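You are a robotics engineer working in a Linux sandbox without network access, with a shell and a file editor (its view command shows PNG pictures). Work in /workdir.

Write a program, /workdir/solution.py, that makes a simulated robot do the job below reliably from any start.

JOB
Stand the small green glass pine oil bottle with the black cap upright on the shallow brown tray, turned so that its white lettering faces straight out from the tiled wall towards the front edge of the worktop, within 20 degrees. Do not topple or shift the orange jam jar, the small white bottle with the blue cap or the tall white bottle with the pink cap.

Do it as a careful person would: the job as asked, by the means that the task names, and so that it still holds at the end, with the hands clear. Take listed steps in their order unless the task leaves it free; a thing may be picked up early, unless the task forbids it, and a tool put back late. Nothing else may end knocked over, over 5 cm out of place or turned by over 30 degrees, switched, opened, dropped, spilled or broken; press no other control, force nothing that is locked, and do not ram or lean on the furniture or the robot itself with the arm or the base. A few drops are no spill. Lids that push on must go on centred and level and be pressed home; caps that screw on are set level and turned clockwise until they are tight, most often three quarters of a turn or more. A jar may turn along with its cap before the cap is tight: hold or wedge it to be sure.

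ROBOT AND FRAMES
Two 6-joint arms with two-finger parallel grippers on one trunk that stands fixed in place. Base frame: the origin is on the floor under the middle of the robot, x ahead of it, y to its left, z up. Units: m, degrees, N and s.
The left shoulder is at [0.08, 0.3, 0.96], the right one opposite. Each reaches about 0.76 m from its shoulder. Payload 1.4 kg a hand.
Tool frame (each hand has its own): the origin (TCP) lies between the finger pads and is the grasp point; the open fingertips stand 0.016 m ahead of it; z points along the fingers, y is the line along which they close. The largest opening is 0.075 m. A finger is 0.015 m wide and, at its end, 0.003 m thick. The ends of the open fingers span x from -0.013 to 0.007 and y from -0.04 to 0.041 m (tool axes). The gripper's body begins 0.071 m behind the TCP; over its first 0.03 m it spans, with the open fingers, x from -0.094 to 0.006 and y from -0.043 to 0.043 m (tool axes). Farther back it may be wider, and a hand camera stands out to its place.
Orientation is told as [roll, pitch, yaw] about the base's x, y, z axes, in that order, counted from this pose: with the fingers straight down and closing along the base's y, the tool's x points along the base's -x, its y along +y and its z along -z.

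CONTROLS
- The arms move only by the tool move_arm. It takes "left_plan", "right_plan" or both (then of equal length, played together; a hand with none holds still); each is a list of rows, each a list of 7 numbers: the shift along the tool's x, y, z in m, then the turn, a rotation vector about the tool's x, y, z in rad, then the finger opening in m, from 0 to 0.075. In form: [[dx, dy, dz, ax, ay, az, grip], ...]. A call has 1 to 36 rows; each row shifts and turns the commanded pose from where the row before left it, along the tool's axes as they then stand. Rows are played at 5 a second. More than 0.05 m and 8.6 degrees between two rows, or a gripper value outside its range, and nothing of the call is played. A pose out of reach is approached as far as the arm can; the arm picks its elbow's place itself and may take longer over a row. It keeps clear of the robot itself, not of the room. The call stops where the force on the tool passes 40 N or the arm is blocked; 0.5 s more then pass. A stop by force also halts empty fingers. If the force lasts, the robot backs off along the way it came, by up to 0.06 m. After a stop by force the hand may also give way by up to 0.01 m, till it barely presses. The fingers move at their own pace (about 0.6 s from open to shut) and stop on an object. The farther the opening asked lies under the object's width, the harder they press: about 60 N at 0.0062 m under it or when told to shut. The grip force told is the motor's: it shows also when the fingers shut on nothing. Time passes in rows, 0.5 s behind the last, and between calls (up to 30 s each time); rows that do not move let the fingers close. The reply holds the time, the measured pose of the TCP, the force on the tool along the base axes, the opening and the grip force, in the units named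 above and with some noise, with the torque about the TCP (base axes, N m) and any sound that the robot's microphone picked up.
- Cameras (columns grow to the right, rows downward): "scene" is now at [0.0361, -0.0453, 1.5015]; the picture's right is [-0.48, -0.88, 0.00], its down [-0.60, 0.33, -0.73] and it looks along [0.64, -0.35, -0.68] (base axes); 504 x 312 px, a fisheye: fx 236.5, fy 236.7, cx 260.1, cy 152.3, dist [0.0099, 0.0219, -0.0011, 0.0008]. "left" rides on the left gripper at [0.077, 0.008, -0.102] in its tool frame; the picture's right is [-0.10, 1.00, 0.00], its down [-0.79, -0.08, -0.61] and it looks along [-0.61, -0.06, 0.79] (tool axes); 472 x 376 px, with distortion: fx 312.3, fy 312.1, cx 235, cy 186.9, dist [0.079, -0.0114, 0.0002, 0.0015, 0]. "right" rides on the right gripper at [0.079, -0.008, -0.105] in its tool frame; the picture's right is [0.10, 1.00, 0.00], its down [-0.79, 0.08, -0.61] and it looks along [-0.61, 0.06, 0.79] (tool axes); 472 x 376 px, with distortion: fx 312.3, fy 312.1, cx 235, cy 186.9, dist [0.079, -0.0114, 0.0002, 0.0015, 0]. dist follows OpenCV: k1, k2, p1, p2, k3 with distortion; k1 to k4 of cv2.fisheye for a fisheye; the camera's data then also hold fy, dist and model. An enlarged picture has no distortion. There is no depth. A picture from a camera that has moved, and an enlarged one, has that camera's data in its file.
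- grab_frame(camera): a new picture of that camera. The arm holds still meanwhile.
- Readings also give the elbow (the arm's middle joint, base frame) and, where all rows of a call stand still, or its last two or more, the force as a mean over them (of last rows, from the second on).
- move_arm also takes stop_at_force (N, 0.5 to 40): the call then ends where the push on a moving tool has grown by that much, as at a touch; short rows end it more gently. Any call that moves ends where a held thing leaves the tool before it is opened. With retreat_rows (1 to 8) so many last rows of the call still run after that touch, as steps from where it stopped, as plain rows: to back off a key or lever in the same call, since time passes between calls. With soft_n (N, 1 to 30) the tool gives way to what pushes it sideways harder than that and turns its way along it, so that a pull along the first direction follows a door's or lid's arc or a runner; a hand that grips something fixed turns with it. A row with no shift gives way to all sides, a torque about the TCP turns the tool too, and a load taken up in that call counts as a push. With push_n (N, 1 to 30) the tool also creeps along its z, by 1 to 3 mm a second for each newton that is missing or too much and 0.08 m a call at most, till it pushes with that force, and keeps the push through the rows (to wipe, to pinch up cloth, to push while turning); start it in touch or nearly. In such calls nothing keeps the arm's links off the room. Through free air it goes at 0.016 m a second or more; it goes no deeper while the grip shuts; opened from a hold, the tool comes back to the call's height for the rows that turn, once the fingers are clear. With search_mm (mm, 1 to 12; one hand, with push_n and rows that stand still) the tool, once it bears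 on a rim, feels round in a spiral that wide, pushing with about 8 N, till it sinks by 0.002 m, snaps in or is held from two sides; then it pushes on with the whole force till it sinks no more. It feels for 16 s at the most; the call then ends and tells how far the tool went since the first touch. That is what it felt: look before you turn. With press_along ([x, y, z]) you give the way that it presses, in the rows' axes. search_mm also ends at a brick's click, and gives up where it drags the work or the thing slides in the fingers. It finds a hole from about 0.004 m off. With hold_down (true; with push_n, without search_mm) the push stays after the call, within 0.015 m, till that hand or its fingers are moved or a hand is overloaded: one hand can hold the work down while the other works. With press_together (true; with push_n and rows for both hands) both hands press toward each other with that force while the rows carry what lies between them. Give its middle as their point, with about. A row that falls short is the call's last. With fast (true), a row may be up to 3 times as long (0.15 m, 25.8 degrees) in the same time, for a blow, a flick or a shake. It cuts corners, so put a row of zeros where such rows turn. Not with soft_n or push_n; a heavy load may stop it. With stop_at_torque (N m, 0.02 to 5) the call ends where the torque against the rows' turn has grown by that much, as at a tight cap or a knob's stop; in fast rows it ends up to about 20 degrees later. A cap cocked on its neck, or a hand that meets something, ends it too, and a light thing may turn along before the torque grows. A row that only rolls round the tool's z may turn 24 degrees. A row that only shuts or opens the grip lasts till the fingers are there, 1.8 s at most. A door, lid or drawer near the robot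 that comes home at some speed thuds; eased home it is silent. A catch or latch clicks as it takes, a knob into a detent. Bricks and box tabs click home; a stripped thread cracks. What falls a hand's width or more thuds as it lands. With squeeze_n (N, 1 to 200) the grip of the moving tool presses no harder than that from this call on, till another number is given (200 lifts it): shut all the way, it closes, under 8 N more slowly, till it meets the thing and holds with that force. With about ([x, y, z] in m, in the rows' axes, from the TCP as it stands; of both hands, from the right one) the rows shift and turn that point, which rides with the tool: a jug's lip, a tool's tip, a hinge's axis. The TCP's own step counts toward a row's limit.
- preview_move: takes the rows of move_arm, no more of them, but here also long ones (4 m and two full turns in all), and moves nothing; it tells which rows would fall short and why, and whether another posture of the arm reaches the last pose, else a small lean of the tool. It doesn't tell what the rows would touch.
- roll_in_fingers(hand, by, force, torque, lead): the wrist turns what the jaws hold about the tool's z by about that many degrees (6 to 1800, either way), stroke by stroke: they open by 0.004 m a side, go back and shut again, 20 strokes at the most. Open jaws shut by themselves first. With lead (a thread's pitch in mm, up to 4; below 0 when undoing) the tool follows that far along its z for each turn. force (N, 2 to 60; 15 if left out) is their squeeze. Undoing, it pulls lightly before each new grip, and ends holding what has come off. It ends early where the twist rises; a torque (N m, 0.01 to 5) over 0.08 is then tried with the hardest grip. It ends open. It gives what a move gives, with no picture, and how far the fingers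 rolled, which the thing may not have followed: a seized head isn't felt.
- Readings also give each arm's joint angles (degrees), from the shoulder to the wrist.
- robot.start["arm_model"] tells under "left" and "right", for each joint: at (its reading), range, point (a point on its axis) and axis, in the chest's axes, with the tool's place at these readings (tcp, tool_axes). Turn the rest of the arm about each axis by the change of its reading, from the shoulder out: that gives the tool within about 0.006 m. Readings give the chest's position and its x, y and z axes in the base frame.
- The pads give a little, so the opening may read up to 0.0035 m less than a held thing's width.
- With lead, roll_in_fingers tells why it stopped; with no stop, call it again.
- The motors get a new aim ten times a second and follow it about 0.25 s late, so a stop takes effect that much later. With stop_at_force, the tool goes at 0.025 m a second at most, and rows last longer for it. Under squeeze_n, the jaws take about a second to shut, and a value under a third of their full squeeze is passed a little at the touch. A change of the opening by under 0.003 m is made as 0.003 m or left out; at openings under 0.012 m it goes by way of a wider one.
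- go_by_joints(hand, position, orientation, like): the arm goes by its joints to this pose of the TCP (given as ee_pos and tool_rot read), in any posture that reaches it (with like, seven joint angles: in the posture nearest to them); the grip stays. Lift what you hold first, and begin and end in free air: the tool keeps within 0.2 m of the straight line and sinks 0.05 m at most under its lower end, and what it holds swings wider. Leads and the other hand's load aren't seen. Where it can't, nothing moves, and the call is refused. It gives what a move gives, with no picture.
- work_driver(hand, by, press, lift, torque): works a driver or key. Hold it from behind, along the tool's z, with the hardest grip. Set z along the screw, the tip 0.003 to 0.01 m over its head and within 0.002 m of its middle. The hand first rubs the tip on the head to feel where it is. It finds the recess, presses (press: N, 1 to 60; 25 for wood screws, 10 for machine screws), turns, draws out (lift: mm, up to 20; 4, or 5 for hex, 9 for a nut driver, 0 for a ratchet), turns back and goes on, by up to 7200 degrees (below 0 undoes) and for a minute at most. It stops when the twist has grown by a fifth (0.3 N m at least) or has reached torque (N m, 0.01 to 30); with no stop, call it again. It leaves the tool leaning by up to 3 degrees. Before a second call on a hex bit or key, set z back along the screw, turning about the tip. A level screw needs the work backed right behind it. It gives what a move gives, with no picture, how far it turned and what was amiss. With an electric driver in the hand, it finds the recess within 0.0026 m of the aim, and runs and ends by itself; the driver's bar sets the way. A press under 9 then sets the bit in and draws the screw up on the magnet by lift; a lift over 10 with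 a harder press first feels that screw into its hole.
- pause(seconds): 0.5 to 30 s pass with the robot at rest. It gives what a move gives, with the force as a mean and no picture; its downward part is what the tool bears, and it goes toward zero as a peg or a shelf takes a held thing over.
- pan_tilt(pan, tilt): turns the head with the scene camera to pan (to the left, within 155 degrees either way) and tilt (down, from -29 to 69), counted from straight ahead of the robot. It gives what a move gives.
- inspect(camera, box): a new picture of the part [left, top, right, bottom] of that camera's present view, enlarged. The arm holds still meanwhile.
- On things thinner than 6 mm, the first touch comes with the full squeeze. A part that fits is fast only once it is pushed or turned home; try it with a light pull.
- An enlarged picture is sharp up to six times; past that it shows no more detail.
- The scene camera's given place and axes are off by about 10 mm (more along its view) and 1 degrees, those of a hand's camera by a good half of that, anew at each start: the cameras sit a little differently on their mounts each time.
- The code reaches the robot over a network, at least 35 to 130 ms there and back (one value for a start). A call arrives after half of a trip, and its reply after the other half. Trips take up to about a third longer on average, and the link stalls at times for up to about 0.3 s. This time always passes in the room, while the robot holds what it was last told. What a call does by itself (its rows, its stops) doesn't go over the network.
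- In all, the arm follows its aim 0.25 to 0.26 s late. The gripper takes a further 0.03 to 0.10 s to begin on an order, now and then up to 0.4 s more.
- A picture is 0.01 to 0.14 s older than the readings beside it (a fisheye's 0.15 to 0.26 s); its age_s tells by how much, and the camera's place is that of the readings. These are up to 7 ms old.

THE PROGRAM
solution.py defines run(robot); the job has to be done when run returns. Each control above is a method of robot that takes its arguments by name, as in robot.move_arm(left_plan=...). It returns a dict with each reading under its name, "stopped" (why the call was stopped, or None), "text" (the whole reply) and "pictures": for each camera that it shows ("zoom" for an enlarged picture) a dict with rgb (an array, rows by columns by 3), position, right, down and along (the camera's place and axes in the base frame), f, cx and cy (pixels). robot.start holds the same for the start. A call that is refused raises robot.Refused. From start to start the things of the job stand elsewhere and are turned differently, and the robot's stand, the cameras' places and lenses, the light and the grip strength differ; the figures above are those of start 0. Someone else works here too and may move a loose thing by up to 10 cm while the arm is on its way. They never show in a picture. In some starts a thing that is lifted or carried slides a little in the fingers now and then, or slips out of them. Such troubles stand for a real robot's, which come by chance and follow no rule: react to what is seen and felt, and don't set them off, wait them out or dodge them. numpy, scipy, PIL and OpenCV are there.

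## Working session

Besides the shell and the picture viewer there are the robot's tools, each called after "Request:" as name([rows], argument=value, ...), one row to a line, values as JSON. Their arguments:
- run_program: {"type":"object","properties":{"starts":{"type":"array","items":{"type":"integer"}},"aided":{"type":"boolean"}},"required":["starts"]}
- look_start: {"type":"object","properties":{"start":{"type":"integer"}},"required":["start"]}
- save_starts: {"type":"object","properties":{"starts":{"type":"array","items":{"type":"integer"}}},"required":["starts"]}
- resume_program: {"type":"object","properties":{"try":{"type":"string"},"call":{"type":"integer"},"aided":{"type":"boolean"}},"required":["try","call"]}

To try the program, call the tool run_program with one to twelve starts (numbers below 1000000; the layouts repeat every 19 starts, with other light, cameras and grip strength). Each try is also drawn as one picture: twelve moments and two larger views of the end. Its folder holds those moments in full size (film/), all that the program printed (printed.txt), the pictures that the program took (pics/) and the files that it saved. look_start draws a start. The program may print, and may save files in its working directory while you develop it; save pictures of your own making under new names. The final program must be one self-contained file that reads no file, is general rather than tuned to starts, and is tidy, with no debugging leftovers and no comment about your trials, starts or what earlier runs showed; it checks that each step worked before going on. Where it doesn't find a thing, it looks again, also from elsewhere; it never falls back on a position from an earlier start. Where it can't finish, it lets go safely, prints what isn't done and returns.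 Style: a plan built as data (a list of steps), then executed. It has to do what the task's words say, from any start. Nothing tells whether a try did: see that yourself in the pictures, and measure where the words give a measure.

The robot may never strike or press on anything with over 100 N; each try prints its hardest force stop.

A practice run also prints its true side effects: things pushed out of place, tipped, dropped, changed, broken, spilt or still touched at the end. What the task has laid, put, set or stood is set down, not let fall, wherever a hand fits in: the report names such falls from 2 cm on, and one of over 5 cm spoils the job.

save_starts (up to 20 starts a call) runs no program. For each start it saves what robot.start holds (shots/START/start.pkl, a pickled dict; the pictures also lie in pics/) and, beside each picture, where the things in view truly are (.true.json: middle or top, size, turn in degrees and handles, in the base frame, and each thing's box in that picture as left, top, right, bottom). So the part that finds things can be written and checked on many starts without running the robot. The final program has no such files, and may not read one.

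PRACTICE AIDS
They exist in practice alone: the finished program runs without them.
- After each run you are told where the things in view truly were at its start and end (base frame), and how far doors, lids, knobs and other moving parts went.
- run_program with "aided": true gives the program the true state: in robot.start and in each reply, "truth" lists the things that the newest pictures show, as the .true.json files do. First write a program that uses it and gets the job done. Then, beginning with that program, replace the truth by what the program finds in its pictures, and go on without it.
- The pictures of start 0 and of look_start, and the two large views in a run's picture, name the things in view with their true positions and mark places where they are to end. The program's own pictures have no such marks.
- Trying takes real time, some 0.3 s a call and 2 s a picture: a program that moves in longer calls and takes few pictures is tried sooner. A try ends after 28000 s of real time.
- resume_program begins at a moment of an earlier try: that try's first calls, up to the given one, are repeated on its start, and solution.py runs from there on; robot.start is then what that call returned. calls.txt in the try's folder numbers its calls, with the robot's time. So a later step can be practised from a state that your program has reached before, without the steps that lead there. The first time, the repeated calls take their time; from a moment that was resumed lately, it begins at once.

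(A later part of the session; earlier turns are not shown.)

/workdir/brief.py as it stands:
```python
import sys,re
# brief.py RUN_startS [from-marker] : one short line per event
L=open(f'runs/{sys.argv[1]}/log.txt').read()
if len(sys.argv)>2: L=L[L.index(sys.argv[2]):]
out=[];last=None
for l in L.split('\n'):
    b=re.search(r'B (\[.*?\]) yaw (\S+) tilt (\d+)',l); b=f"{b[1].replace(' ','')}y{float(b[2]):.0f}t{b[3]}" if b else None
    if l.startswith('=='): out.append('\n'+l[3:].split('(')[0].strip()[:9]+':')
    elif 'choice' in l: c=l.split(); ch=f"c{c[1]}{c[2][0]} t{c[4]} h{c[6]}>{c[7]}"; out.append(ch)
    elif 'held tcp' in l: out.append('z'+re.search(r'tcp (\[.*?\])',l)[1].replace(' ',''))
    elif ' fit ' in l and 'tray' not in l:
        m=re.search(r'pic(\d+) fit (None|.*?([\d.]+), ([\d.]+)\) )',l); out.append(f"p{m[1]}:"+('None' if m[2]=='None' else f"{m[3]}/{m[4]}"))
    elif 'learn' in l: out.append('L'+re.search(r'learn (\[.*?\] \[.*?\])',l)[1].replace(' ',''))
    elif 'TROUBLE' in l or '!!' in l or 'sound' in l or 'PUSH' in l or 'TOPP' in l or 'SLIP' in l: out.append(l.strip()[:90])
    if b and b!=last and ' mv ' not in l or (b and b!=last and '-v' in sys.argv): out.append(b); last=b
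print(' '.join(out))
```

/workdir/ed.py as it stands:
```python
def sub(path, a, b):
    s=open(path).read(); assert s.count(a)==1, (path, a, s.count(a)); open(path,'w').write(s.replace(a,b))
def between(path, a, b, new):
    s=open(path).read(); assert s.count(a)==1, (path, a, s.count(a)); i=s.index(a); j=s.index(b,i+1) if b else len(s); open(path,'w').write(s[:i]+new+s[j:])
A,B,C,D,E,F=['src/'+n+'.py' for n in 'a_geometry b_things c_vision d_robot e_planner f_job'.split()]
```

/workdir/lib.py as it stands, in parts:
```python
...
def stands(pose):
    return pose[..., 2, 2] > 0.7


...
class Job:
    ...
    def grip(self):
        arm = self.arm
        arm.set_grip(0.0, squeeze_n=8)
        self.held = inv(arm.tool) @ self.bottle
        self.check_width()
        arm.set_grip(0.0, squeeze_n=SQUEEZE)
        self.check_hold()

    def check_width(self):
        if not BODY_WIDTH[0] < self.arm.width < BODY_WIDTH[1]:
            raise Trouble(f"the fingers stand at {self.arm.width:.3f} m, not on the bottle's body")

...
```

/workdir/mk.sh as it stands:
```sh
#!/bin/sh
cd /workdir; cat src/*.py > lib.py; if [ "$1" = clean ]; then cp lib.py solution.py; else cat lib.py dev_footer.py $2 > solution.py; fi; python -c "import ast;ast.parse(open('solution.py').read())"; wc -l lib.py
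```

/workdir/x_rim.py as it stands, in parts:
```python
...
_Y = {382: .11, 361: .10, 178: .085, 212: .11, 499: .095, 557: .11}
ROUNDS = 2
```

```bash
cd /workdir && python brief.py 034_start12 'TOPPLED' | sed -n '9,17p' | cut -c1-1200; grep -n -A22 "doesn't show" runs/034_start12/log.txt | cut -c1-175 | head -30
```

```text
line up: c10.8l t45.0 h16.3>-90.0 p18:0.49/0.0 L[-1,-1,-1][-0.5,1.8,-0.8] 
bring the: c10.8l t45.0 h16.3>-90.0 p19:0.65/0.0 L[0,1,3][1.1,-3.8,-0.0] 
grip: p20:0.46/0.0 [537,85,932]y-76t91 z[0,0,44] 
lift: p21:0.46/0.0 [539,86,967]y-77t91 z[0,1,40] 
see that : 
carry the: p24:0.45/0.0 [526,87,960]y-70t88 z[0,0,44] p25:0.46/0.0 [506,86,970]y-60t83 z[0,0,43] p26:0.48/0.0 [495,87,973]y-49t78 z[0,1,40] p27:0.46/0.0 [487,87,975]y-40t75 z[-3,1,40] p28:0.45/0.0 [476,91,980]y-28t69 z[-3,1,40] p29:0.5/0.0 [467,93,980]y-16t63 z[-3,1,41] p30:0.44/0.0 [466,93,983]y-7t59 z[-7,1,42] p31:0.45/0.0 [458,97,986]y2t53 z[-7,1,42] p32:0.46/0.0 [459,96,990]y10t47 z[-7,1,43] p33:0.45/0.0 [456,98,991]y17t41 z[-7,1,43] p34:0.44/0.0 [459,101,996]y23t35 z[-7,1,43] p35:0.43/0.0 [466,101,996]y29t30 z[-5,0,45] p36:None [468,102,991]y33t23 p37:0.57/0.0 z[-13,-2,45] p38:None [473,112,987]y37t17 p39:None z[-13,-2,45] TROUBLE the bottle doesn't show between the fingers 
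recover: 
survey: p42:0.69/0.0 [482,128,959]y46t0 p42:0.5/0.0 p43:None p43:None p44:0.68/0.0 p44:0.49/0.0 p45:None p45:None p46:None p46:None 
choose a : c0.2l t55.0 h43.6>-65.5 
157:   TROUBLE the bottle doesn't show between the fingers
158-== recover () #97
159-   #98 t195.4 mv [471, 130, 981] err [0, -1, 3] [0.0, -0.2, -0.2] sag [-0.3, -0.2, -0.3, 0.6, -1.2, -0.4] w 0.0352 B [474, 112, 986] yaw 37.0 tilt 17 T [520, -40] q [7, 32
160-   #99 t197.0 mv [471, 130, 978] err [0, 0, 1] [-0.0, 0.0, 0.1] sag [-0.2, -0.1, -0.4, 0.6, -1.2, -0.5] w 0.0352 B [474, 112, 982] yaw 37.0 tilt 17 T [520, -40] q [7, 32, 
161-   #100 t198.7 mv [471, 131, 974] err [0, 0, 0] [-0.0, -0.1, 0.1] sag [-0.2, -0.0, -0.6, 0.7, -1.1, -0.5] w 0.0352 B [474, 112, 978] yaw 37.0 tilt 17 T [520, -40] q [7, 32
162-   #101 t200.3 mv [471, 131, 970] err [0, 0, 0] [-0.0, 0.0, -0.0] sag [-0.2, -0.0, -0.7, 0.8, -1.1, -0.5] w 0.0352 B [473, 112, 974] yaw 37.0 tilt 17 T [520, -40] q [7, 32
163-   #102 t201.9 mv [471, 131, 965] err [0, 0, 0] [0.0, -0.0, 0.0] sag [-0.2, 0.1, -0.8, 0.8, -1.1, -0.5] w 0.0352 B [473, 112, 970] yaw 37.0 tilt 17 T [520, -40] q [7, 32, 
164-   #103 t203.5 mv [471, 131, 963] err [1, 0, 2] [-0.1, -0.2, -0.0] sag [-0.2, 0.2, -0.6, 0.7, -1.1, -0.5] w 0.0352 B [474, 112, 968] yaw 37.0 tilt 17 T [520, -40] q [7, 32
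165-   #104 t205.1 mv [472, 131, 960] err [1, 0, 0] [-0.0, -0.1, -0.0] sag [-0.2, -0.1, -0.1, 0.6, -1.1, -0.4] w 0.0352 B [475, 112, 964] yaw 37.0 tilt 17 T [520, -40] q [7, 3
166-   #105 t206.7 mv [472, 130, 956] err [0, 0, 0] [-0.0, 0.3, 0.0] sag [-0.2, -0.1, 0.0, 0.2, -1.0, -0.5] w 0.0352 B [474, 112, 960] yaw 37.0 tilt 17 T [520, -40] q [7, 33, 
167-   #106 t208.3 mv [473, 129, 956] err [1, -1, 4] [-0.6, -0.4, -0.0] sag [-0.2, 0.0, 0.2, 0.4, -0.4, -0.6] w 0.0352 B [475, 110, 960] yaw 37.0 tilt 17 T [520, -40] q [7, 33
168-   #107 t209.9 mv [473, 127, 955] err [0, -2, 4] [-1.2, -0.3, -0.3] sag [-0.2, 0.2, 0.3, 0.7, 0.8, -0.4] w 0.0352 B [476, 108, 960] yaw 38.0 tilt 16 T [520, -40] q [7, 33,
169-   #109 t214.1 mv [466, 188, 983] err [-1, 1, -7] [1.1, 1.4, 0.2] sag [-0.3, -0.5, 0.2, 0.2, -0.4, -0.7] w 0.0582 B [482, 128, 959] yaw 46.0 tilt 0 T [520, -40] q [-1, 32,
170-   #110 t216.7 mv [457, 179, 1122] err [-8, -9, -20] [-3.7, -9.7, 6.7] sag [-0.4, -0.0, -0.4, 0.9, -0.6, -0.4] w 0.0582 B [482, 128, 959] yaw 46.0 tilt 0 T [520, -40] q [0
171-   #111 t222.5 mv [305, 307, 1088] err [5, -3, -54] [-0.3, -19.6, 0.1] sag [-0.6, 0.2, -0.3, 0.2, -0.4, -0.6] w 0.0582 B [482, 128, 959] yaw 46.0 tilt 0 T [520, -40] q [0,
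172-   #112 t224.7 mv [301, 311, 1017] err [0, 1, -12] [-0.0, -3.3, -0.1] sag [-0.4, -0.1, -0.3, 0.4, -0.3, -0.2] w 0.0582 B [482, 128, 959] yaw 46.0 tilt 0 T [520, -40] q [0,
173-== survey () #112
174-   pic41 tray fit [519, -29, 912]
175-   pic42 fit ([481, 139, 913], 'axis', [0.01, -0.01, 1.0], 'dir', -71.4, 0.69, 0.0) 0.1 B [482, 128, 959] yaw 46.0 tilt 0 T [520, -40]
176-   pic42 fit ([480, 139, 907], 'axis', [0.95, 0.32, 0.0], 'dir', -25.4, 0.5, 0.0) 0.1 B [482, 128, 959] yaw 46.0 tilt 0 T [520, -40]
177-   pic43 fit None 0.1 B [482, 128, 959] yaw 46.0 tilt 0 T [520, -40]
178-   pic43 fit None 0.1 B [482, 128, 959] yaw 46.0 tilt 0 T [520, -40]
179-   pic44 fit ([482, 140, 912], 'axis', [0.01, -0.01, 1.0], 'dir', -71.2, 0.68, 0.0) 0.1 B [482, 128, 959] yaw 46.0 tilt 0 T [520, -40]
```

```bash
cd /workdir && cat sh2.py | head -30; python sh2.py 034_start12:20,29,35,36,37,38
```

```text
import sys,pickle,numpy as np,cv2
from lib import *
def load(d):
    R=pickle.load(open(f'runs/{d}/rec.pkl','rb'))
    for r in R: r['pic']['rgb']=cv2.imdecode(r['pic']['rgb'],1)
    return R
def view(r): return View(r['pic'],r['pose'])
def draw(r,parts=None,pose=None,H=330,text=''):
    im=r['pic']['rgb'].copy(); im=np.uint8(255*(im/255.)**0.8)
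    if pose is not None:
        v=view(r)
        for rim,_,_ in outline(v,parts,pose):
            for p in v.project(rim): cv2.circle(im,(int(p[0]*16),int(p[1]*16)),16,(255,0,255),-1,cv2.LINE_AA,4)
    if r['cam']!='scene': im=im[::-1,::-1]
    im=cv2.resize(im,(int(im.shape[1]*H/im.shape[0]),H),interpolation=cv2.INTER_AREA)
    cv2.putText(im,text,(4,16),0,.5,(255,255,0),1,cv2.LINE_AA); return im
def sheet(ims,n=5):
    rows=[np.hstack(ims[i:i+n]) for i in range(0,len(ims),n)]; w=max(r.shape[1] for r in rows)
    cv2.imwrite('my/z.png',np.vstack([np.pad(r,((0,0),(0,w-r.shape[1]),(0,0))) for r in rows])[:,:,::-1])
if __name__=='__main__':
    ims=[]
    for a in sys.argv[1:]:
        d,ks=a.split(':'); R=load(d)
        for k in map(int,ks.split(',')):
            r=R[k]; f=r['fits'] and r['fits'][0][2]
            ims.append(draw(r,BOTTLE,f[0] if f else None,text=f"{d[-7:]} {k} {r['step'][:18]}"))
    sheet(ims)
```

View /workdir/my/z.png

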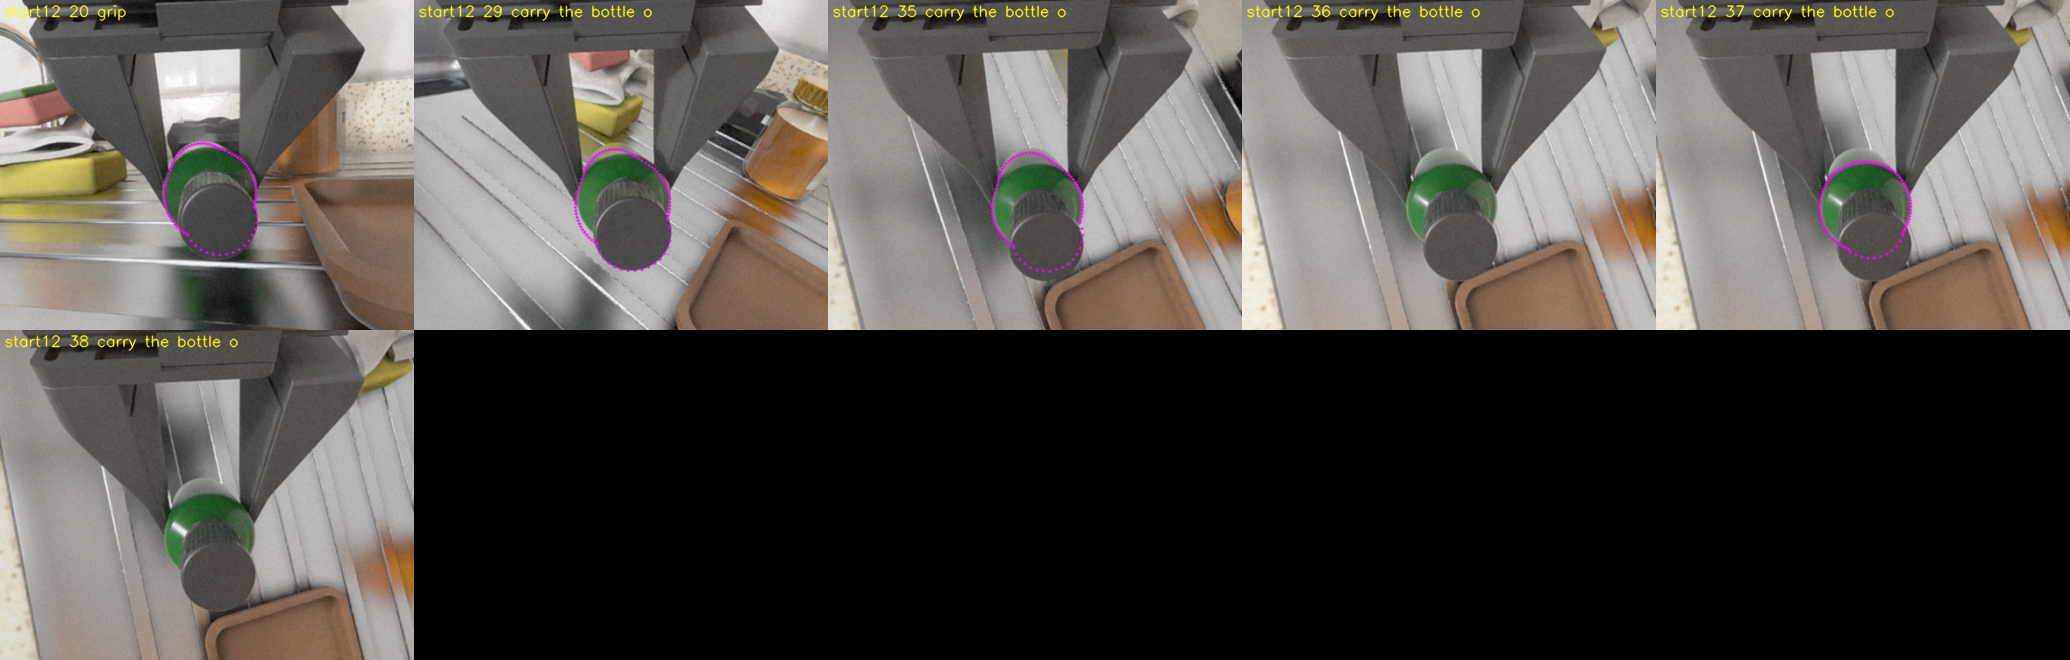

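```bash
cd /workdir && python - <<'E'
from ed import *
sub(F,'''        self.check_width()
        expected = arm.tool @ self.held
''','''        self.check_width()
        if not stands(self.bottle):   # taken lying, it shows only end-on, which tells less than the fingers do
            return
        expected = arm.tool @ self.held
''')
E
sed -i -e 's/^_DIRS = .*/_DIRS = {382: 200, 361: 190, 178: 187, 212: 195, 499: 190, 557: 185}/' -e 's/^_Y = .*/_Y = {382: .09, 361: .075, 178: .075, 212: .085, 499: .08, 557: .07}/' -e 's/^ROUNDS = 2/ROUNDS = 1/' x_rim.py; tail -4 x_rim.py; ./mk.sh dev x_rim.py
```

```text
_SEED = 0
_DIRS = {382: 200, 361: 190, 178: 187, 212: 195, 499: 190, 557: 185}
_Y = {382: .09, 361: .075, 178: .075, 212: .085, 499: .08, 557: .07}
ROUNDS = 1
1227 lib.py
```

Request:
run_program(starts=[8,0,6,15,12,2], aided=true)

```text
start 8: the program ran to its end; ended at 225 s after 100 calls; force stops 0; side effects: pine oil was dropped, not set down; pine oil bottle was let fall 8 cm into its place; picture: runs/035_start8/film.png
truly, at the start (base frame, m): pine oil bottle middle [0.68, 0.15, 0.959], turned -40.0 degrees; finds tray middle [0.52, -0.04, 0.921], turned -90.0 degrees; ink remover bottle middle [0.54, -0.1, 0.968], turned -90.0 degrees; preserve jar middle [0.669, 0.041, 0.966], turned -1.0 degrees; silk wash bottle middle [0.558, -0.221, 1.005], turned 172.0 degrees; scouring sponge middle [0.628, 0.249, 0.987]; sponge middle [0.625, 0.24, 0.928]; dish cloth middle [0.641, 0.249, 0.953], its own corners [[0.64, 0.297, 0.946], [0.634, 0.291, 0.947], [0.569, 0.276, 0.941], [0.585, 0.281, 0.95]], 38% lying open; lid middle [0.68, 0.15, 0.997], turned -40.0 degrees
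truly, at the end (base frame, m): pine oil bottle middle [0.54, 0.105, 0.959], turned -95.0 degrees; finds tray middle [0.519, -0.044, 0.921], turned -88.0 degrees; ink remover bottle middle [0.54, -0.101, 0.968], turned -89.0 degrees; preserve jar middle [0.669, 0.041, 0.966], turned -1.0 degrees; silk wash bottle middle [0.558, -0.221, 1.005], turned 172.0 degrees; lid middle [0.54, 0.105, 0.997], turned -95.0 degrees; scouring sponge middle [0.628, 0.249, 0.987]; sponge middle [0.625, 0.24, 0.928]; dish cloth middle [0.641, 0.249, 0.953], its own corners [[0.64, 0.297, 0.946], [0.634, 0.291, 0.947], [0.569, 0.276, 0.941], [0.585, 0.281, 0.95]], 38% lying open; second filling valve middle [0.408, -0.672, 1.368], turned to -0.0 degrees (shut 0.0, open 90.0)
truly, parts that move: tap spout turns from -37 (shut) to 20 (open) degrees: -37 at the start, -37 to -37 on the way, -37 at the end; cold tap turns from 0 (shut) to 90 (open) degrees: 0 at the start, 0 to 0 on the way, 0 at the end; hot tap turns from 0 (shut) to 90 (open) degrees: -0 at the start, -0 to -0 on the way, -0 at the end; second filling valve turns from 0 (shut) to 90 (open) degrees: -0 at the start, -0 to -0 on the way, -0 at the end
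Not done: the bottle is not on the tray.

start 0: the program ran to its end; ended at 259 s after 112 calls; force stops 0; side effects: pine oil was dropped, not set down; pine oil bottle was let fall 7 cm into its place; picture: runs/035_start0/film.png
truly, at the start (base frame, m): pine oil bottle middle [0.68, 0.15, 0.959], turned -40.0 degrees; finds tray middle [0.52, -0.04, 0.921], turned -90.0 degrees; ink remover bottle middle [0.54, -0.1, 0.968], turned -90.0 degrees; preserve jar middle [0.69, -0.08, 0.966], turned 12.0 degrees; silk wash bottle middle [0.551, -0.32, 1.005], turned 79.0 degrees; scouring sponge middle [0.628, 0.249, 0.987]; sponge middle [0.625, 0.24, 0.928]; dish cloth middle [0.641, 0.249, 0.953], its own corners [[0.64, 0.297, 0.946], [0.634, 0.291, 0.947], [0.569, 0.276, 0.941], [0.585, 0.281, 0.95]], 38% lying open; room light switch middle [0.245, -0.79, 1.174], turned to 10.0 degrees (shut -10.0, open 10.0); lid middle [0.68, 0.15, 0.997], turned -40.0 degrees; second filling valve middle [0.408, -0.672, 1.368], turned to -0.0 degrees (shut 0.0, open 90.0)
truly, at the end (base frame, m): pine oil bottle middle [0.514, 0.08, 0.959], turned 157.0 degrees; finds tray middle [0.52, -0.04, 0.921], turned -90.0 degrees; ink remover bottle middle [0.54, -0.1, 0.968], turned -90.0 degrees; preserve jar middle [0.69, -0.08, 0.966], turned 12.0 degrees; silk wash bottle middle [0.551, -0.32, 1.005], turned 79.0 degrees; lid middle [0.514, 0.08, 0.997], turned 157.0 degrees; scouring sponge middle [0.628, 0.249, 0.987]; sponge middle [0.625, 0.24, 0.928]; dish cloth middle [0.641, 0.249, 0.953], its own corners [[0.64, 0.297, 0.946], [0.634, 0.291, 0.947], [0.569, 0.276, 0.941], [0.585, 0.281, 0.95]], 38% lying open; second filling valve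 middle [0.408, -0.672, 1.368], turned to -0.0 degrees (shut 0.0, open 90.0)
truly, parts that move: room light switch turns from -10 (shut) to 10 (open) degrees: 10 at the start, 10 to 10 on the way, 10 at the end; second filling valve turns from 0 (shut) to 90 (open) degrees: -0 at the start, -0 to -0 on the way, -0 at the end; tap spout turns from -37 (shut) to 20 (open) degrees: -37 at the start, -37 to -37 on the way, -37 at the end; cold tap turns from 0 (shut) to 90 (open) degrees: 0 at the start, 0 to 0 on the way, 0 at the end; hot tap turns from 0 (shut) to 90 (open) degrees: -0 at the start, -0 to -0 on the way, -0 at the end
Not done: the bottle is not on the tray; the bottle is not facing out from the wall.

start 6: the program ran to its end; ended at 259 s after 114 calls; force stops 0; side effects: pine oil was dropped, not set down; pine oil bottle was let fall 9 cm into its place; picture: runs/035_start6/film.png
truly, at the start (base frame, m): pine oil bottle middle [0.68, 0.15, 0.959], turned -40.0 degrees; finds tray middle [0.52, -0.04, 0.921], turned -90.0 degrees; ink remover bottle middle [0.54, -0.1, 0.968], turned -90.0 degrees; preserve jar middle [0.708, -0.127, 0.966], turned -159.0 degrees; silk wash bottle middle [0.581, -0.239, 1.005], turned 126.0 degrees; scouring sponge middle [0.628, 0.249, 0.987]; sponge middle [0.625, 0.24, 0.928]; dish cloth middle [0.641, 0.249, 0.953], its own corners [[0.64, 0.297, 0.946], [0.634, 0.291, 0.947], [0.569, 0.276, 0.941], [0.585, 0.281, 0.95]], 38% lying open; lid middle [0.68, 0.15, 0.997], turned -40.0 degrees
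truly, at the end (base frame, m): pine oil bottle middle [0.517, 0.081, 0.959], turned 129.0 degrees; finds tray middle [0.52, -0.04, 0.921], turned -90.0 degrees; ink remover bottle middle [0.54, -0.1, 0.968], turned -90.0 degrees; preserve jar middle [0.708, -0.127, 0.966], turned -159.0 degrees; silk wash bottle middle [0.581, -0.239, 1.005], turned 126.0 degrees; lid middle [0.517, 0.081, 0.997], turned 129.0 degrees; scouring sponge middle [0.628, 0.249, 0.987]; sponge middle [0.625, 0.24, 0.928]; dish cloth middle [0.641, 0.249, 0.953], its own corners [[0.64, 0.297, 0.946], [0.634, 0.291, 0.947], [0.569, 0.276, 0.941], [0.585, 0.281, 0.95]], 38% lying open; room light switch middle [0.245, -0.79, 1.174], turned to 10.0 degrees (shut -10.0, open 10.0); second filling valve middle [0.408, -0.672, 1.368], turned to -0.0 degrees (shut 0.0, open 90.0)
truly, parts that move: tap spout turns from -37 (shut) to 20 (open) degrees: -37 at the start, -37 to -37 on the way, -37 at the end; cold tap turns from 0 (shut) to 90 (open) degrees: 0 at the start, 0 to 0 on the way, 0 at the end; hot tap turns from 0 (shut) to 90 (open) degrees: -0 at the start, -0 to -0 on the way, -0 at the end; room light switch turns from -10 (shut) to 10 (open) degrees: 10 at the start, 10 to 10 on the way, 10 at the end; second filling valve turns from 0 (shut) to 90 (open) degrees: -0 at the start, -0 to -0 on the way, -0 at the end
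Not done: the bottle is not on the tray; the bottle is not facing out from the wall.

start 15: the program ran to its end; ended at 150 s after 71 calls; force stops 0; side effects: pine oil tipped; picture: runs/035_start15/film.png
truly, at the start (base frame, m): pine oil bottle middle [0.68, 0.15, 0.959], turned -40.0 degrees; finds tray middle [0.52, -0.04, 0.921], turned -90.0 degrees; ink remover bottle middle [0.54, -0.1, 0.968], turned -90.0 degrees; preserve jar middle [0.631, -0.056, 0.966], turned 110.0 degrees; silk wash bottle middle [0.584, -0.243, 1.005], turned -151.0 degrees; scouring sponge middle [0.628, 0.249, 0.987]; sponge middle [0.625, 0.24, 0.928]; dish cloth middle [0.641, 0.249, 0.953], its own corners [[0.64, 0.297, 0.946], [0.634, 0.291, 0.947], [0.569, 0.276, 0.941], [0.585, 0.281, 0.95]], 38% lying open; room light switch middle [0.245, -0.79, 1.174], turned to 10.0 degrees (shut -10.0, open 10.0); lid middle [0.68, 0.15, 0.997], turned -40.0 degrees; second filling valve middle [0.408, -0.672, 1.368], turned to -0.0 degrees (shut 0.0, open 90.0)
truly, at the end (base frame, m): pine oil bottle middle [0.526, 0.114, 0.932], turned 110.0 degrees; finds tray middle [0.52, -0.04, 0.921], turned -90.0 degrees; ink remover bottle middle [0.54, -0.1, 0.968], turned -90.0 degrees; preserve jar middle [0.631, -0.056, 0.966], turned 110.0 degrees; silk wash bottle middle [0.584, -0.243, 1.005], turned -151.0 degrees; lid middle [0.49, 0.101, 0.931], turned 110.0 degrees; scouring sponge middle [0.628, 0.249, 0.987]; sponge middle [0.625, 0.24, 0.928]; dish cloth middle [0.641, 0.249, 0.953], its own corners [[0.64, 0.297, 0.946], [0.634, 0.291, 0.947], [0.569, 0.276, 0.941], [0.585, 0.281, 0.95]], 38% lying open; second filling valve middle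 [0.408, -0.672, 1.368], turned to -0.0 degrees (shut 0.0, open 90.0)
truly, parts that move: room light switch turns from -10 (shut) to 10 (open) degrees: 10 at the start, 10 to 10 on the way, 10 at the end; second filling valve turns from 0 (shut) to 90 (open) degrees: -0 at the start, -0 to -0 on the way, -0 at the end; tap spout turns from -37 (shut) to 20 (open) degrees: -37 at the start, -37 to -37 on the way, -37 at the end; cold tap turns from 0 (shut) to 90 (open) degrees: 0 at the start, 0 to 0 on the way, 0 at the end; hot tap turns from 0 (shut) to 90 (open) degrees: -0 at the start, -0 to -0 on the way, -0 at the end
Could not lift: the left arm was stopped: stopped in row 11 (left hand): the held thing left the tool; the commanded pose is now the measured one.
Not done: the bottle is not upright; the bottle is not on the tray; the bottle is not facing out from the wall.

start 12: the program ran to its end; ended at 142 s after 67 calls; force stops 0; side effects: pine oil tipped; pine oil was dropped, not set down; pine oil bottle was let fall 6 cm into its place; picture: runs/035_start12/film.png
truly, at the start (base frame, m): pine oil bottle middle [0.68, 0.15, 0.959], turned -40.0 degrees; finds tray middle [0.52, -0.04, 0.921], turned -90.0 degrees; ink remover bottle middle [0.54, -0.1, 0.968], turned -90.0 degrees; preserve jar middle [0.689, 0.027, 0.966], turned 3.0 degrees; silk wash bottle middle [0.587, -0.263, 1.005], turned -121.0 degrees; scouring sponge middle [0.628, 0.249, 0.987]; sponge middle [0.625, 0.24, 0.928]; dish cloth middle [0.641, 0.249, 0.953], its own corners [[0.64, 0.297, 0.946], [0.634, 0.291, 0.947], [0.569, 0.276, 0.941], [0.585, 0.281, 0.95]], 38% lying open; room light switch middle [0.245, -0.79, 1.174], turned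 to 10.0 degrees (shut -10.0, open 10.0); lid middle [0.68, 0.15, 0.997], turned -40.0 degrees; second filling valve middle [0.408, -0.672, 1.368], turned to -0.0 degrees (shut 0.0, open 90.0)
truly, at the end (base frame, m): pine oil bottle middle [0.535, 0.092, 0.932], turned 101.0 degrees; finds tray middle [0.52, -0.04, 0.921], turned -90.0 degrees; ink remover bottle middle [0.54, -0.1, 0.968], turned -90.0 degrees; preserve jar middle [0.689, 0.027, 0.966], turned 3.0 degrees; silk wash bottle middle [0.587, -0.263, 1.005], turned -121.0 degrees; lid middle [0.497, 0.085, 0.932], turned 101.0 degrees; scouring sponge middle [0.628, 0.249, 0.987]; sponge middle [0.625, 0.24, 0.928]; dish cloth middle [0.641, 0.249, 0.953], its own corners [[0.64, 0.297, 0.946], [0.634, 0.291, 0.947], [0.569, 0.276, 0.941], [0.585, 0.281, 0.95]], 38% lying open; room light switch middle [0.245, -0.79, 1.174], turned to 10.0 degrees (shut -10.0, open 10.0); second filling valve middle [0.408, -0.672, 1.368], turned to -0.0 degrees (shut 0.0, open 90.0)
truly, parts that move: room light switch turns from -10 (shut) to 10 (open) degrees: 10 at the start, 10 to 10 on the way, 10 at the end; second filling valve turns from 0 (shut) to 90 (open) degrees: -0 at the start, -0 to -0 on the way, -0 at the end; tap spout turns from -37 (shut) to 20 (open) degrees: -37 at the start, -37 to -37 on the way, -37 at the end; cold tap turns from 0 (shut) to 90 (open) degrees: 0 at the start, 0 to 0 on the way, 0 at the end; hot tap turns from 0 (shut) to 90 (open) degrees: -0 at the start, -0 to -0 on the way, -0 at the end
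Could not lift: the left arm was stopped: stopped in row 7 (left hand): the held thing left the tool; the commanded pose is now the measured one.
Not done: the bottle is not upright; the bottle is not on the tray; the bottle is not facing out from the wall.

start 2: the program ran to its end; ended at 257 s after 114 calls; force stops 0; side effects: pine oil was dropped, not set down; pine oil bottle was let fall 8 cm into its place; picture: runs/035_start2/film.png
truly, at the start (base frame, m): pine oil bottle middle [0.68, 0.15, 0.959], turned -40.0 degrees; finds tray middle [0.52, -0.04, 0.921], turned -90.0 degrees; ink remover bottle middle [0.54, -0.1, 0.968], turned -90.0 degrees; preserve jar middle [0.684, -0.023, 0.966], turned -1.0 degrees; silk wash bottle middle [0.583, -0.219, 1.005], turned -102.0 degrees; scouring sponge middle [0.628, 0.249, 0.987]; sponge middle [0.625, 0.24, 0.928]; dish cloth middle [0.641, 0.249, 0.953], its own corners [[0.64, 0.297, 0.946], [0.634, 0.291, 0.947], [0.569, 0.276, 0.941], [0.585, 0.281, 0.95]], 38% lying open; room light switch middle [0.245, -0.79, 1.174], turned to 10.0 degrees (shut -10.0, open 10.0); lid middle [0.68, 0.15, 0.997], turned -40.0 degrees; second filling valve middle [0.408, -0.672, 1.368], turned to -0.0 degrees (shut 0.0, open 90.0)
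truly, at the end (base frame, m): pine oil bottle middle [0.513, 0.086, 0.959], turned 122.0 degrees; finds tray middle [0.52, -0.042, 0.921], turned -90.0 degrees; ink remover bottle middle [0.54, -0.101, 0.968], turned -90.0 degrees; preserve jar middle [0.684, -0.023, 0.966], turned -1.0 degrees; silk wash bottle middle [0.583, -0.219, 1.005], turned -102.0 degrees; lid middle [0.513, 0.086, 0.997], turned 122.0 degrees; scouring sponge middle [0.628, 0.249, 0.987]; sponge middle [0.625, 0.24, 0.928]; dish cloth middle [0.641, 0.249, 0.953], its own corners [[0.64, 0.297, 0.946], [0.634, 0.291, 0.947], [0.569, 0.276, 0.941], [0.585, 0.281, 0.95]], 38% lying open; room light switch middle [0.245, -0.79, 1.174], turned to 10.0 degrees (shut -10.0, open 10.0); second filling valve middle [0.408, -0.672, 1.368], turned to -0.0 degrees (shut 0.0, open 90.0)
truly, parts that move: room light switch turns from -10 (shut) to 10 (open) degrees: 10 at the start, 10 to 10 on the way, 10 at the end; second filling valve turns from 0 (shut) to 90 (open) degrees: -0 at the start, -0 to -0 on the way, -0 at the end; tap spout turns from -37 (shut) to 20 (open) degrees: -37 at the start, -37 to -37 on the way, -37 at the end; cold tap turns from 0 (shut) to 90 (open) degrees: 0 at the start, 0 to 0 on the way, 0 at the end; hot tap turns from 0 (shut) to 90 (open) degrees: -0 at the start, -0 to -0 on the way, -0 at the end
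Not done: the bottle is not on the tray; the bottle is not facing out from the wall.
```

```bash
cd /workdir && for s in 8 0 6 2 15 12; do echo "--- $s"; sed -n '/TOPPLED/,$p' runs/035_start$s/log.txt > /tmp/l.txt; grep -m1 -o 'B \[.*tilt [0-9]*' /tmp/l.txt; grep -m1 '^   tray' /tmp/l.txt | grep -o 'tray [^{]*\|bottle \[[^]]*\]' | tr '\n' ' '; echo; sed -n '/== bring the/,/== see that no\|== recover/p' /tmp/l.txt | grep -v 'learn\|pic' | cut -c1-170 | sed 's/sag \[[^]]*\]//' | head -12; done
```

```text
--- 8
B [539, 104, 932] yaw 46.0 tilt 90
tray [500, -39, 921] 91.2 facing 179.5  bottle [552, 76, 940] 
== bring the fingers round the bottle () #53
   choice 10.3 left tilt 42.0 head -45.3 40.0 goal [520, 108, 921] [0.0, 0.0, 1.0] -176.1 elbow 86.8 1.7
   #54 t114.9 mv [519, 116, 948] err [3, 0, 2] [-0.3, -0.2, 0.3]  w 0.0576 B [539, 104, 932] yaw 46.0 tilt 90 T [519, -44] q [18, 30, 8
   #56 t116.9 mv [514, 117, 946] err [-1, 0, -2] [0.1, 0.3, -0.0]  w 0.0576 B [539, 104, 932] yaw 46.0 tilt 90 T [519, -44] q [18, 28,
== grip () #57
   held tcp [0, -4, 52] turn [-0.5, 0.4, 0.2] foot 2 w 0.0355
== lift () #59
   #60 t124.2 mv [508, 116, 962] err [-5, 1, -10] [0.8, 2.1, 0.0]  w 0.0355 B [532, 103, 949] yaw 44.0 tilt 89 T [519, -44] q [18, 2
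   #61 t126.2 mv [514, 115, 975] err [1, 0, 2] [0.1, -0.5, 0.0]  w 0.0355 B [539, 101, 962] yaw 46.0 tilt 91 T [519, -44] q [18, 26,
   held tcp [0, -4, 52] turn [-0.5, 0.4, 0.2] foot 33 w 0.0355
== see that nothing has moved () #61
--- 0
B [533, 66, 932] yaw -78.0 tilt 90
tray [522, -51, 931] 90.1 facing 180.5  bottle [577, 63, 949] 
== bring the fingers round the bottle () #52
   choice 18.2 left tilt 45.0 head -7.0 40.0 goal [513, 74, 931] [0.0, 0.0, 1.0] 20.0 elbow 94.0 2.8
   #53 t114.7 mv [524, 52, 961] err [1, -3, 4] [-0.4, -0.8, -0.0]  w 0.0591 B [533, 66, 932] yaw -78.0 tilt 90 T [520, -40] q [29, 24
   #54 t116.1 mv [523, 53, 960] err [0, -2, 3] [-0.3, -0.4, -0.3]  w 0.0589 B [533, 66, 932] yaw -78.0 tilt 90 T [520, -40] q [29, 24
   #56 t118.0 mv [528, 58, 959] err [-3, 0, -2] [-0.2, 0.7, -0.4]  w 0.0591 B [533, 66, 932] yaw -78.0 tilt 90 T [520, -40] q [27, 25
   #57 t119.4 mv [532, 59, 961] err [1, 1, 1] [0.2, -0.4, 0.5]  w 0.0591 B [533, 66, 932] yaw -78.0 tilt 90 T [520, -40] q [28, 25, 
== grip () #58
   held tcp [-1, -2, 43] turn [-0.8, 0.9, -0.2] foot 0 w 0.0363
== lift () #60
   #61 t126.8 mv [530, 63, 978] err [-3, 4, -14] [1.2, 2.1, 0.1]  w 0.0363 B [529, 71, 948] yaw -76.0 tilt 89 T [520, -40] q [27, 
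   #62 t129.2 mv [533, 59, 988] err [0, -1, -3] [0.1, 0.3, -0.2]  w 0.0363 B [534, 68, 957] yaw -78.0 tilt 90 T [520, -40] q [27, 2
   held tcp [-1, -2, 43] turn [-0.8, 0.9, -0.2] foot 28 w 0.0363
--- 6
B [536, 64, 932] yaw -83.0 tilt 90
tray [516, -27, 920] 90.9 facing 180.5  bottle [574, 83, 938] 
== bring the fingers round the bottle () #57
   choice 21.4 left tilt 45.0 head -11.0 40.0 goal [509, 97, 920] [0.0, 0.0, 1.0] 20.0 elbow 92.7 1.8
   #58 t119.8 mv [534, 81, 948] err [0, 1, 0] [0.1, -0.1, -0.2]  w 0.0598 B [536, 64, 932] yaw -83.0 tilt 90 T [520, -40] q [25, 27,
== grip () #59
   held tcp [-1, -1, 41] turn [-0.2, 0.7, 0.1] foot -1 w 0.0363
== lift () #61
   #62 t127.2 mv [531, 83, 968] err [-4, 2, -13] [0.9, 1.9, -0.0]  w 0.0363 B [532, 66, 951] yaw -84.0 tilt 89 T [520, -40] q [25,
   #63 t129.3 mv [537, 79, 985] err [2, -1, 4] [-0.3, -0.5, -0.1]  w 0.0363 B [538, 62, 968] yaw -85.0 tilt 91 T [520, -40] q [25, 
   #64 t130.9 mv [534, 82, 978] err [-1, 1, -2] [0.2, 0.3, 0.1]  w 0.0363 B [535, 65, 962] yaw -84.0 tilt 90 T [520, -40] q [25, 26
   held tcp [-1, -1, 41] turn [-0.2, 0.7, 0.1] foot 28 w 0.0363
== see that nothing has moved () #64
--- 2
B [528, 64, 932] yaw -84.0 tilt 90
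tray [519, -31, 924] 89.7 facing 179.5  bottle [572, 77, 943] 
== bring the fingers round the bottle () #57
   choice 18.1 left tilt 45.0 head -13.0 40.0 goal [507, 92, 924] [0.0, 0.0, 1.0] 20.1 elbow 94.0 1.8
   #58 t118.6 mv [529, 74, 954] err [-1, -2, 1] [-0.1, -0.4, 0.0]  w 0.0588 B [528, 64, 932] yaw -84.0 tilt 90 T [520, -40] q [26, 
== grip () #59
   held tcp [-1, 1, 47] turn [-0.1, 1.1, 0.2] foot 0 w 0.0364
== lift () #61
   #62 t126.2 mv [524, 76, 973] err [-4, 2, -12] [1.0, 1.9, -0.1]  w 0.0362 B [524, 64, 949] yaw -88.0 tilt 88 T [520, -42] q [26,
   #63 t128.2 mv [530, 73, 986] err [2, -1, 1] [0.0, 0.0, -0.2]  w 0.0362 B [530, 60, 962] yaw -88.0 tilt 90 T [520, -42] q [26, 25, 
   held tcp [-1, 1, 47] turn [-0.1, 1.1, 0.2] foot 32 w 0.0362
== see that nothing has moved () #63
--- 15
B [529, 116, 932] yaw 112.0 tilt 90
tray [526, -54, 909] 90.1 facing 180.5  bottle [573, 118, 928] 
== bring the fingers round the bottle () #57
   choice 7.2 left tilt 42.0 head 22.5 40.0 goal [532, 101, 909] [0.0, 0.0, 1.0] -106.0 elbow 87.4 1.9
   #58 t125.9 mv [530, 102, 931] err [0, 0, 1] [-0.1, -0.0, 0.1]  w 0.0583 B [529, 116, 932] yaw 112.0 tilt 90 T [520, -40] q [30, 
== grip () #59
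   held tcp [-1, -2, 47] turn [-0.1, 0.2, 0.1] foot -1 w 0.036
== lift () #61
   !! stopped in row 11 (left hand): the held thing left the tool; the commanded pose is now the measured one []
   #62 t134.2 mv [531, 100, 962] err [0, 0, -3] [0.1, 0.2, -0.1]  w 0.0 B [526, 114, 932] yaw 110.0 tilt 91 T [520, -40] q [30, 27, 83, 
   TROUBLE the left arm was stopped: stopped in row 11 (left hand): the held thing left the tool; the commanded pose is now the measured one
== recover () #62
--- 12
B [526, 100, 932] yaw 102.0 tilt 90
tray [519, -29, 912] 89.8 facing 179.5  bottle [569, 120, 931] 
== bring the fingers round the bottle () #52
   choice 8.6 left tilt 45.0 head 11.2 -90.0 goal [505, 111, 912] [0.0, 0.0, 1.0] 49.9 elbow 85.5 1.8
   #53 t117.0 mv [527, 110, 935] err [1, -1, 0] [-0.2, 0.0, -0.1]  w 0.058 B [526, 100, 932] yaw 102.0 tilt 90 T [520, -40] q [30, 29
== grip () #54
   held tcp [0, 0, 43] turn [0.4, -0.5, 0.5] foot 0 w 0.0356
== lift () #56
   #57 t125.1 mv [522, 113, 955] err [-5, 3, -11] [1.0, 1.8, -0.0]  w 0.0356 B [521, 102, 951] yaw 100.0 tilt 89 T [520, -40] q [29
   !! stopped in row 7 (left hand): the held thing left the tool; the commanded pose is now the measured one []
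   #58 t127.9 mv [533, 109, 976] err [6, -2, 10] [-0.8, -2.0, 0.2]  w 0.0 B [535, 92, 932] yaw 101.0 tilt 90 T [520, -40] q [29, 28, 79,
   TROUBLE the left arm was stopped: stopped in row 7 (left hand): the held thing left the tool; the commanded pose is now the measured one
== recover () #58
```

```bash
cd /workdir && ./mk.sh && mkdir -p my/src_036 && cp src/*.py my/src_036/
```

```text
1227 lib.py
```

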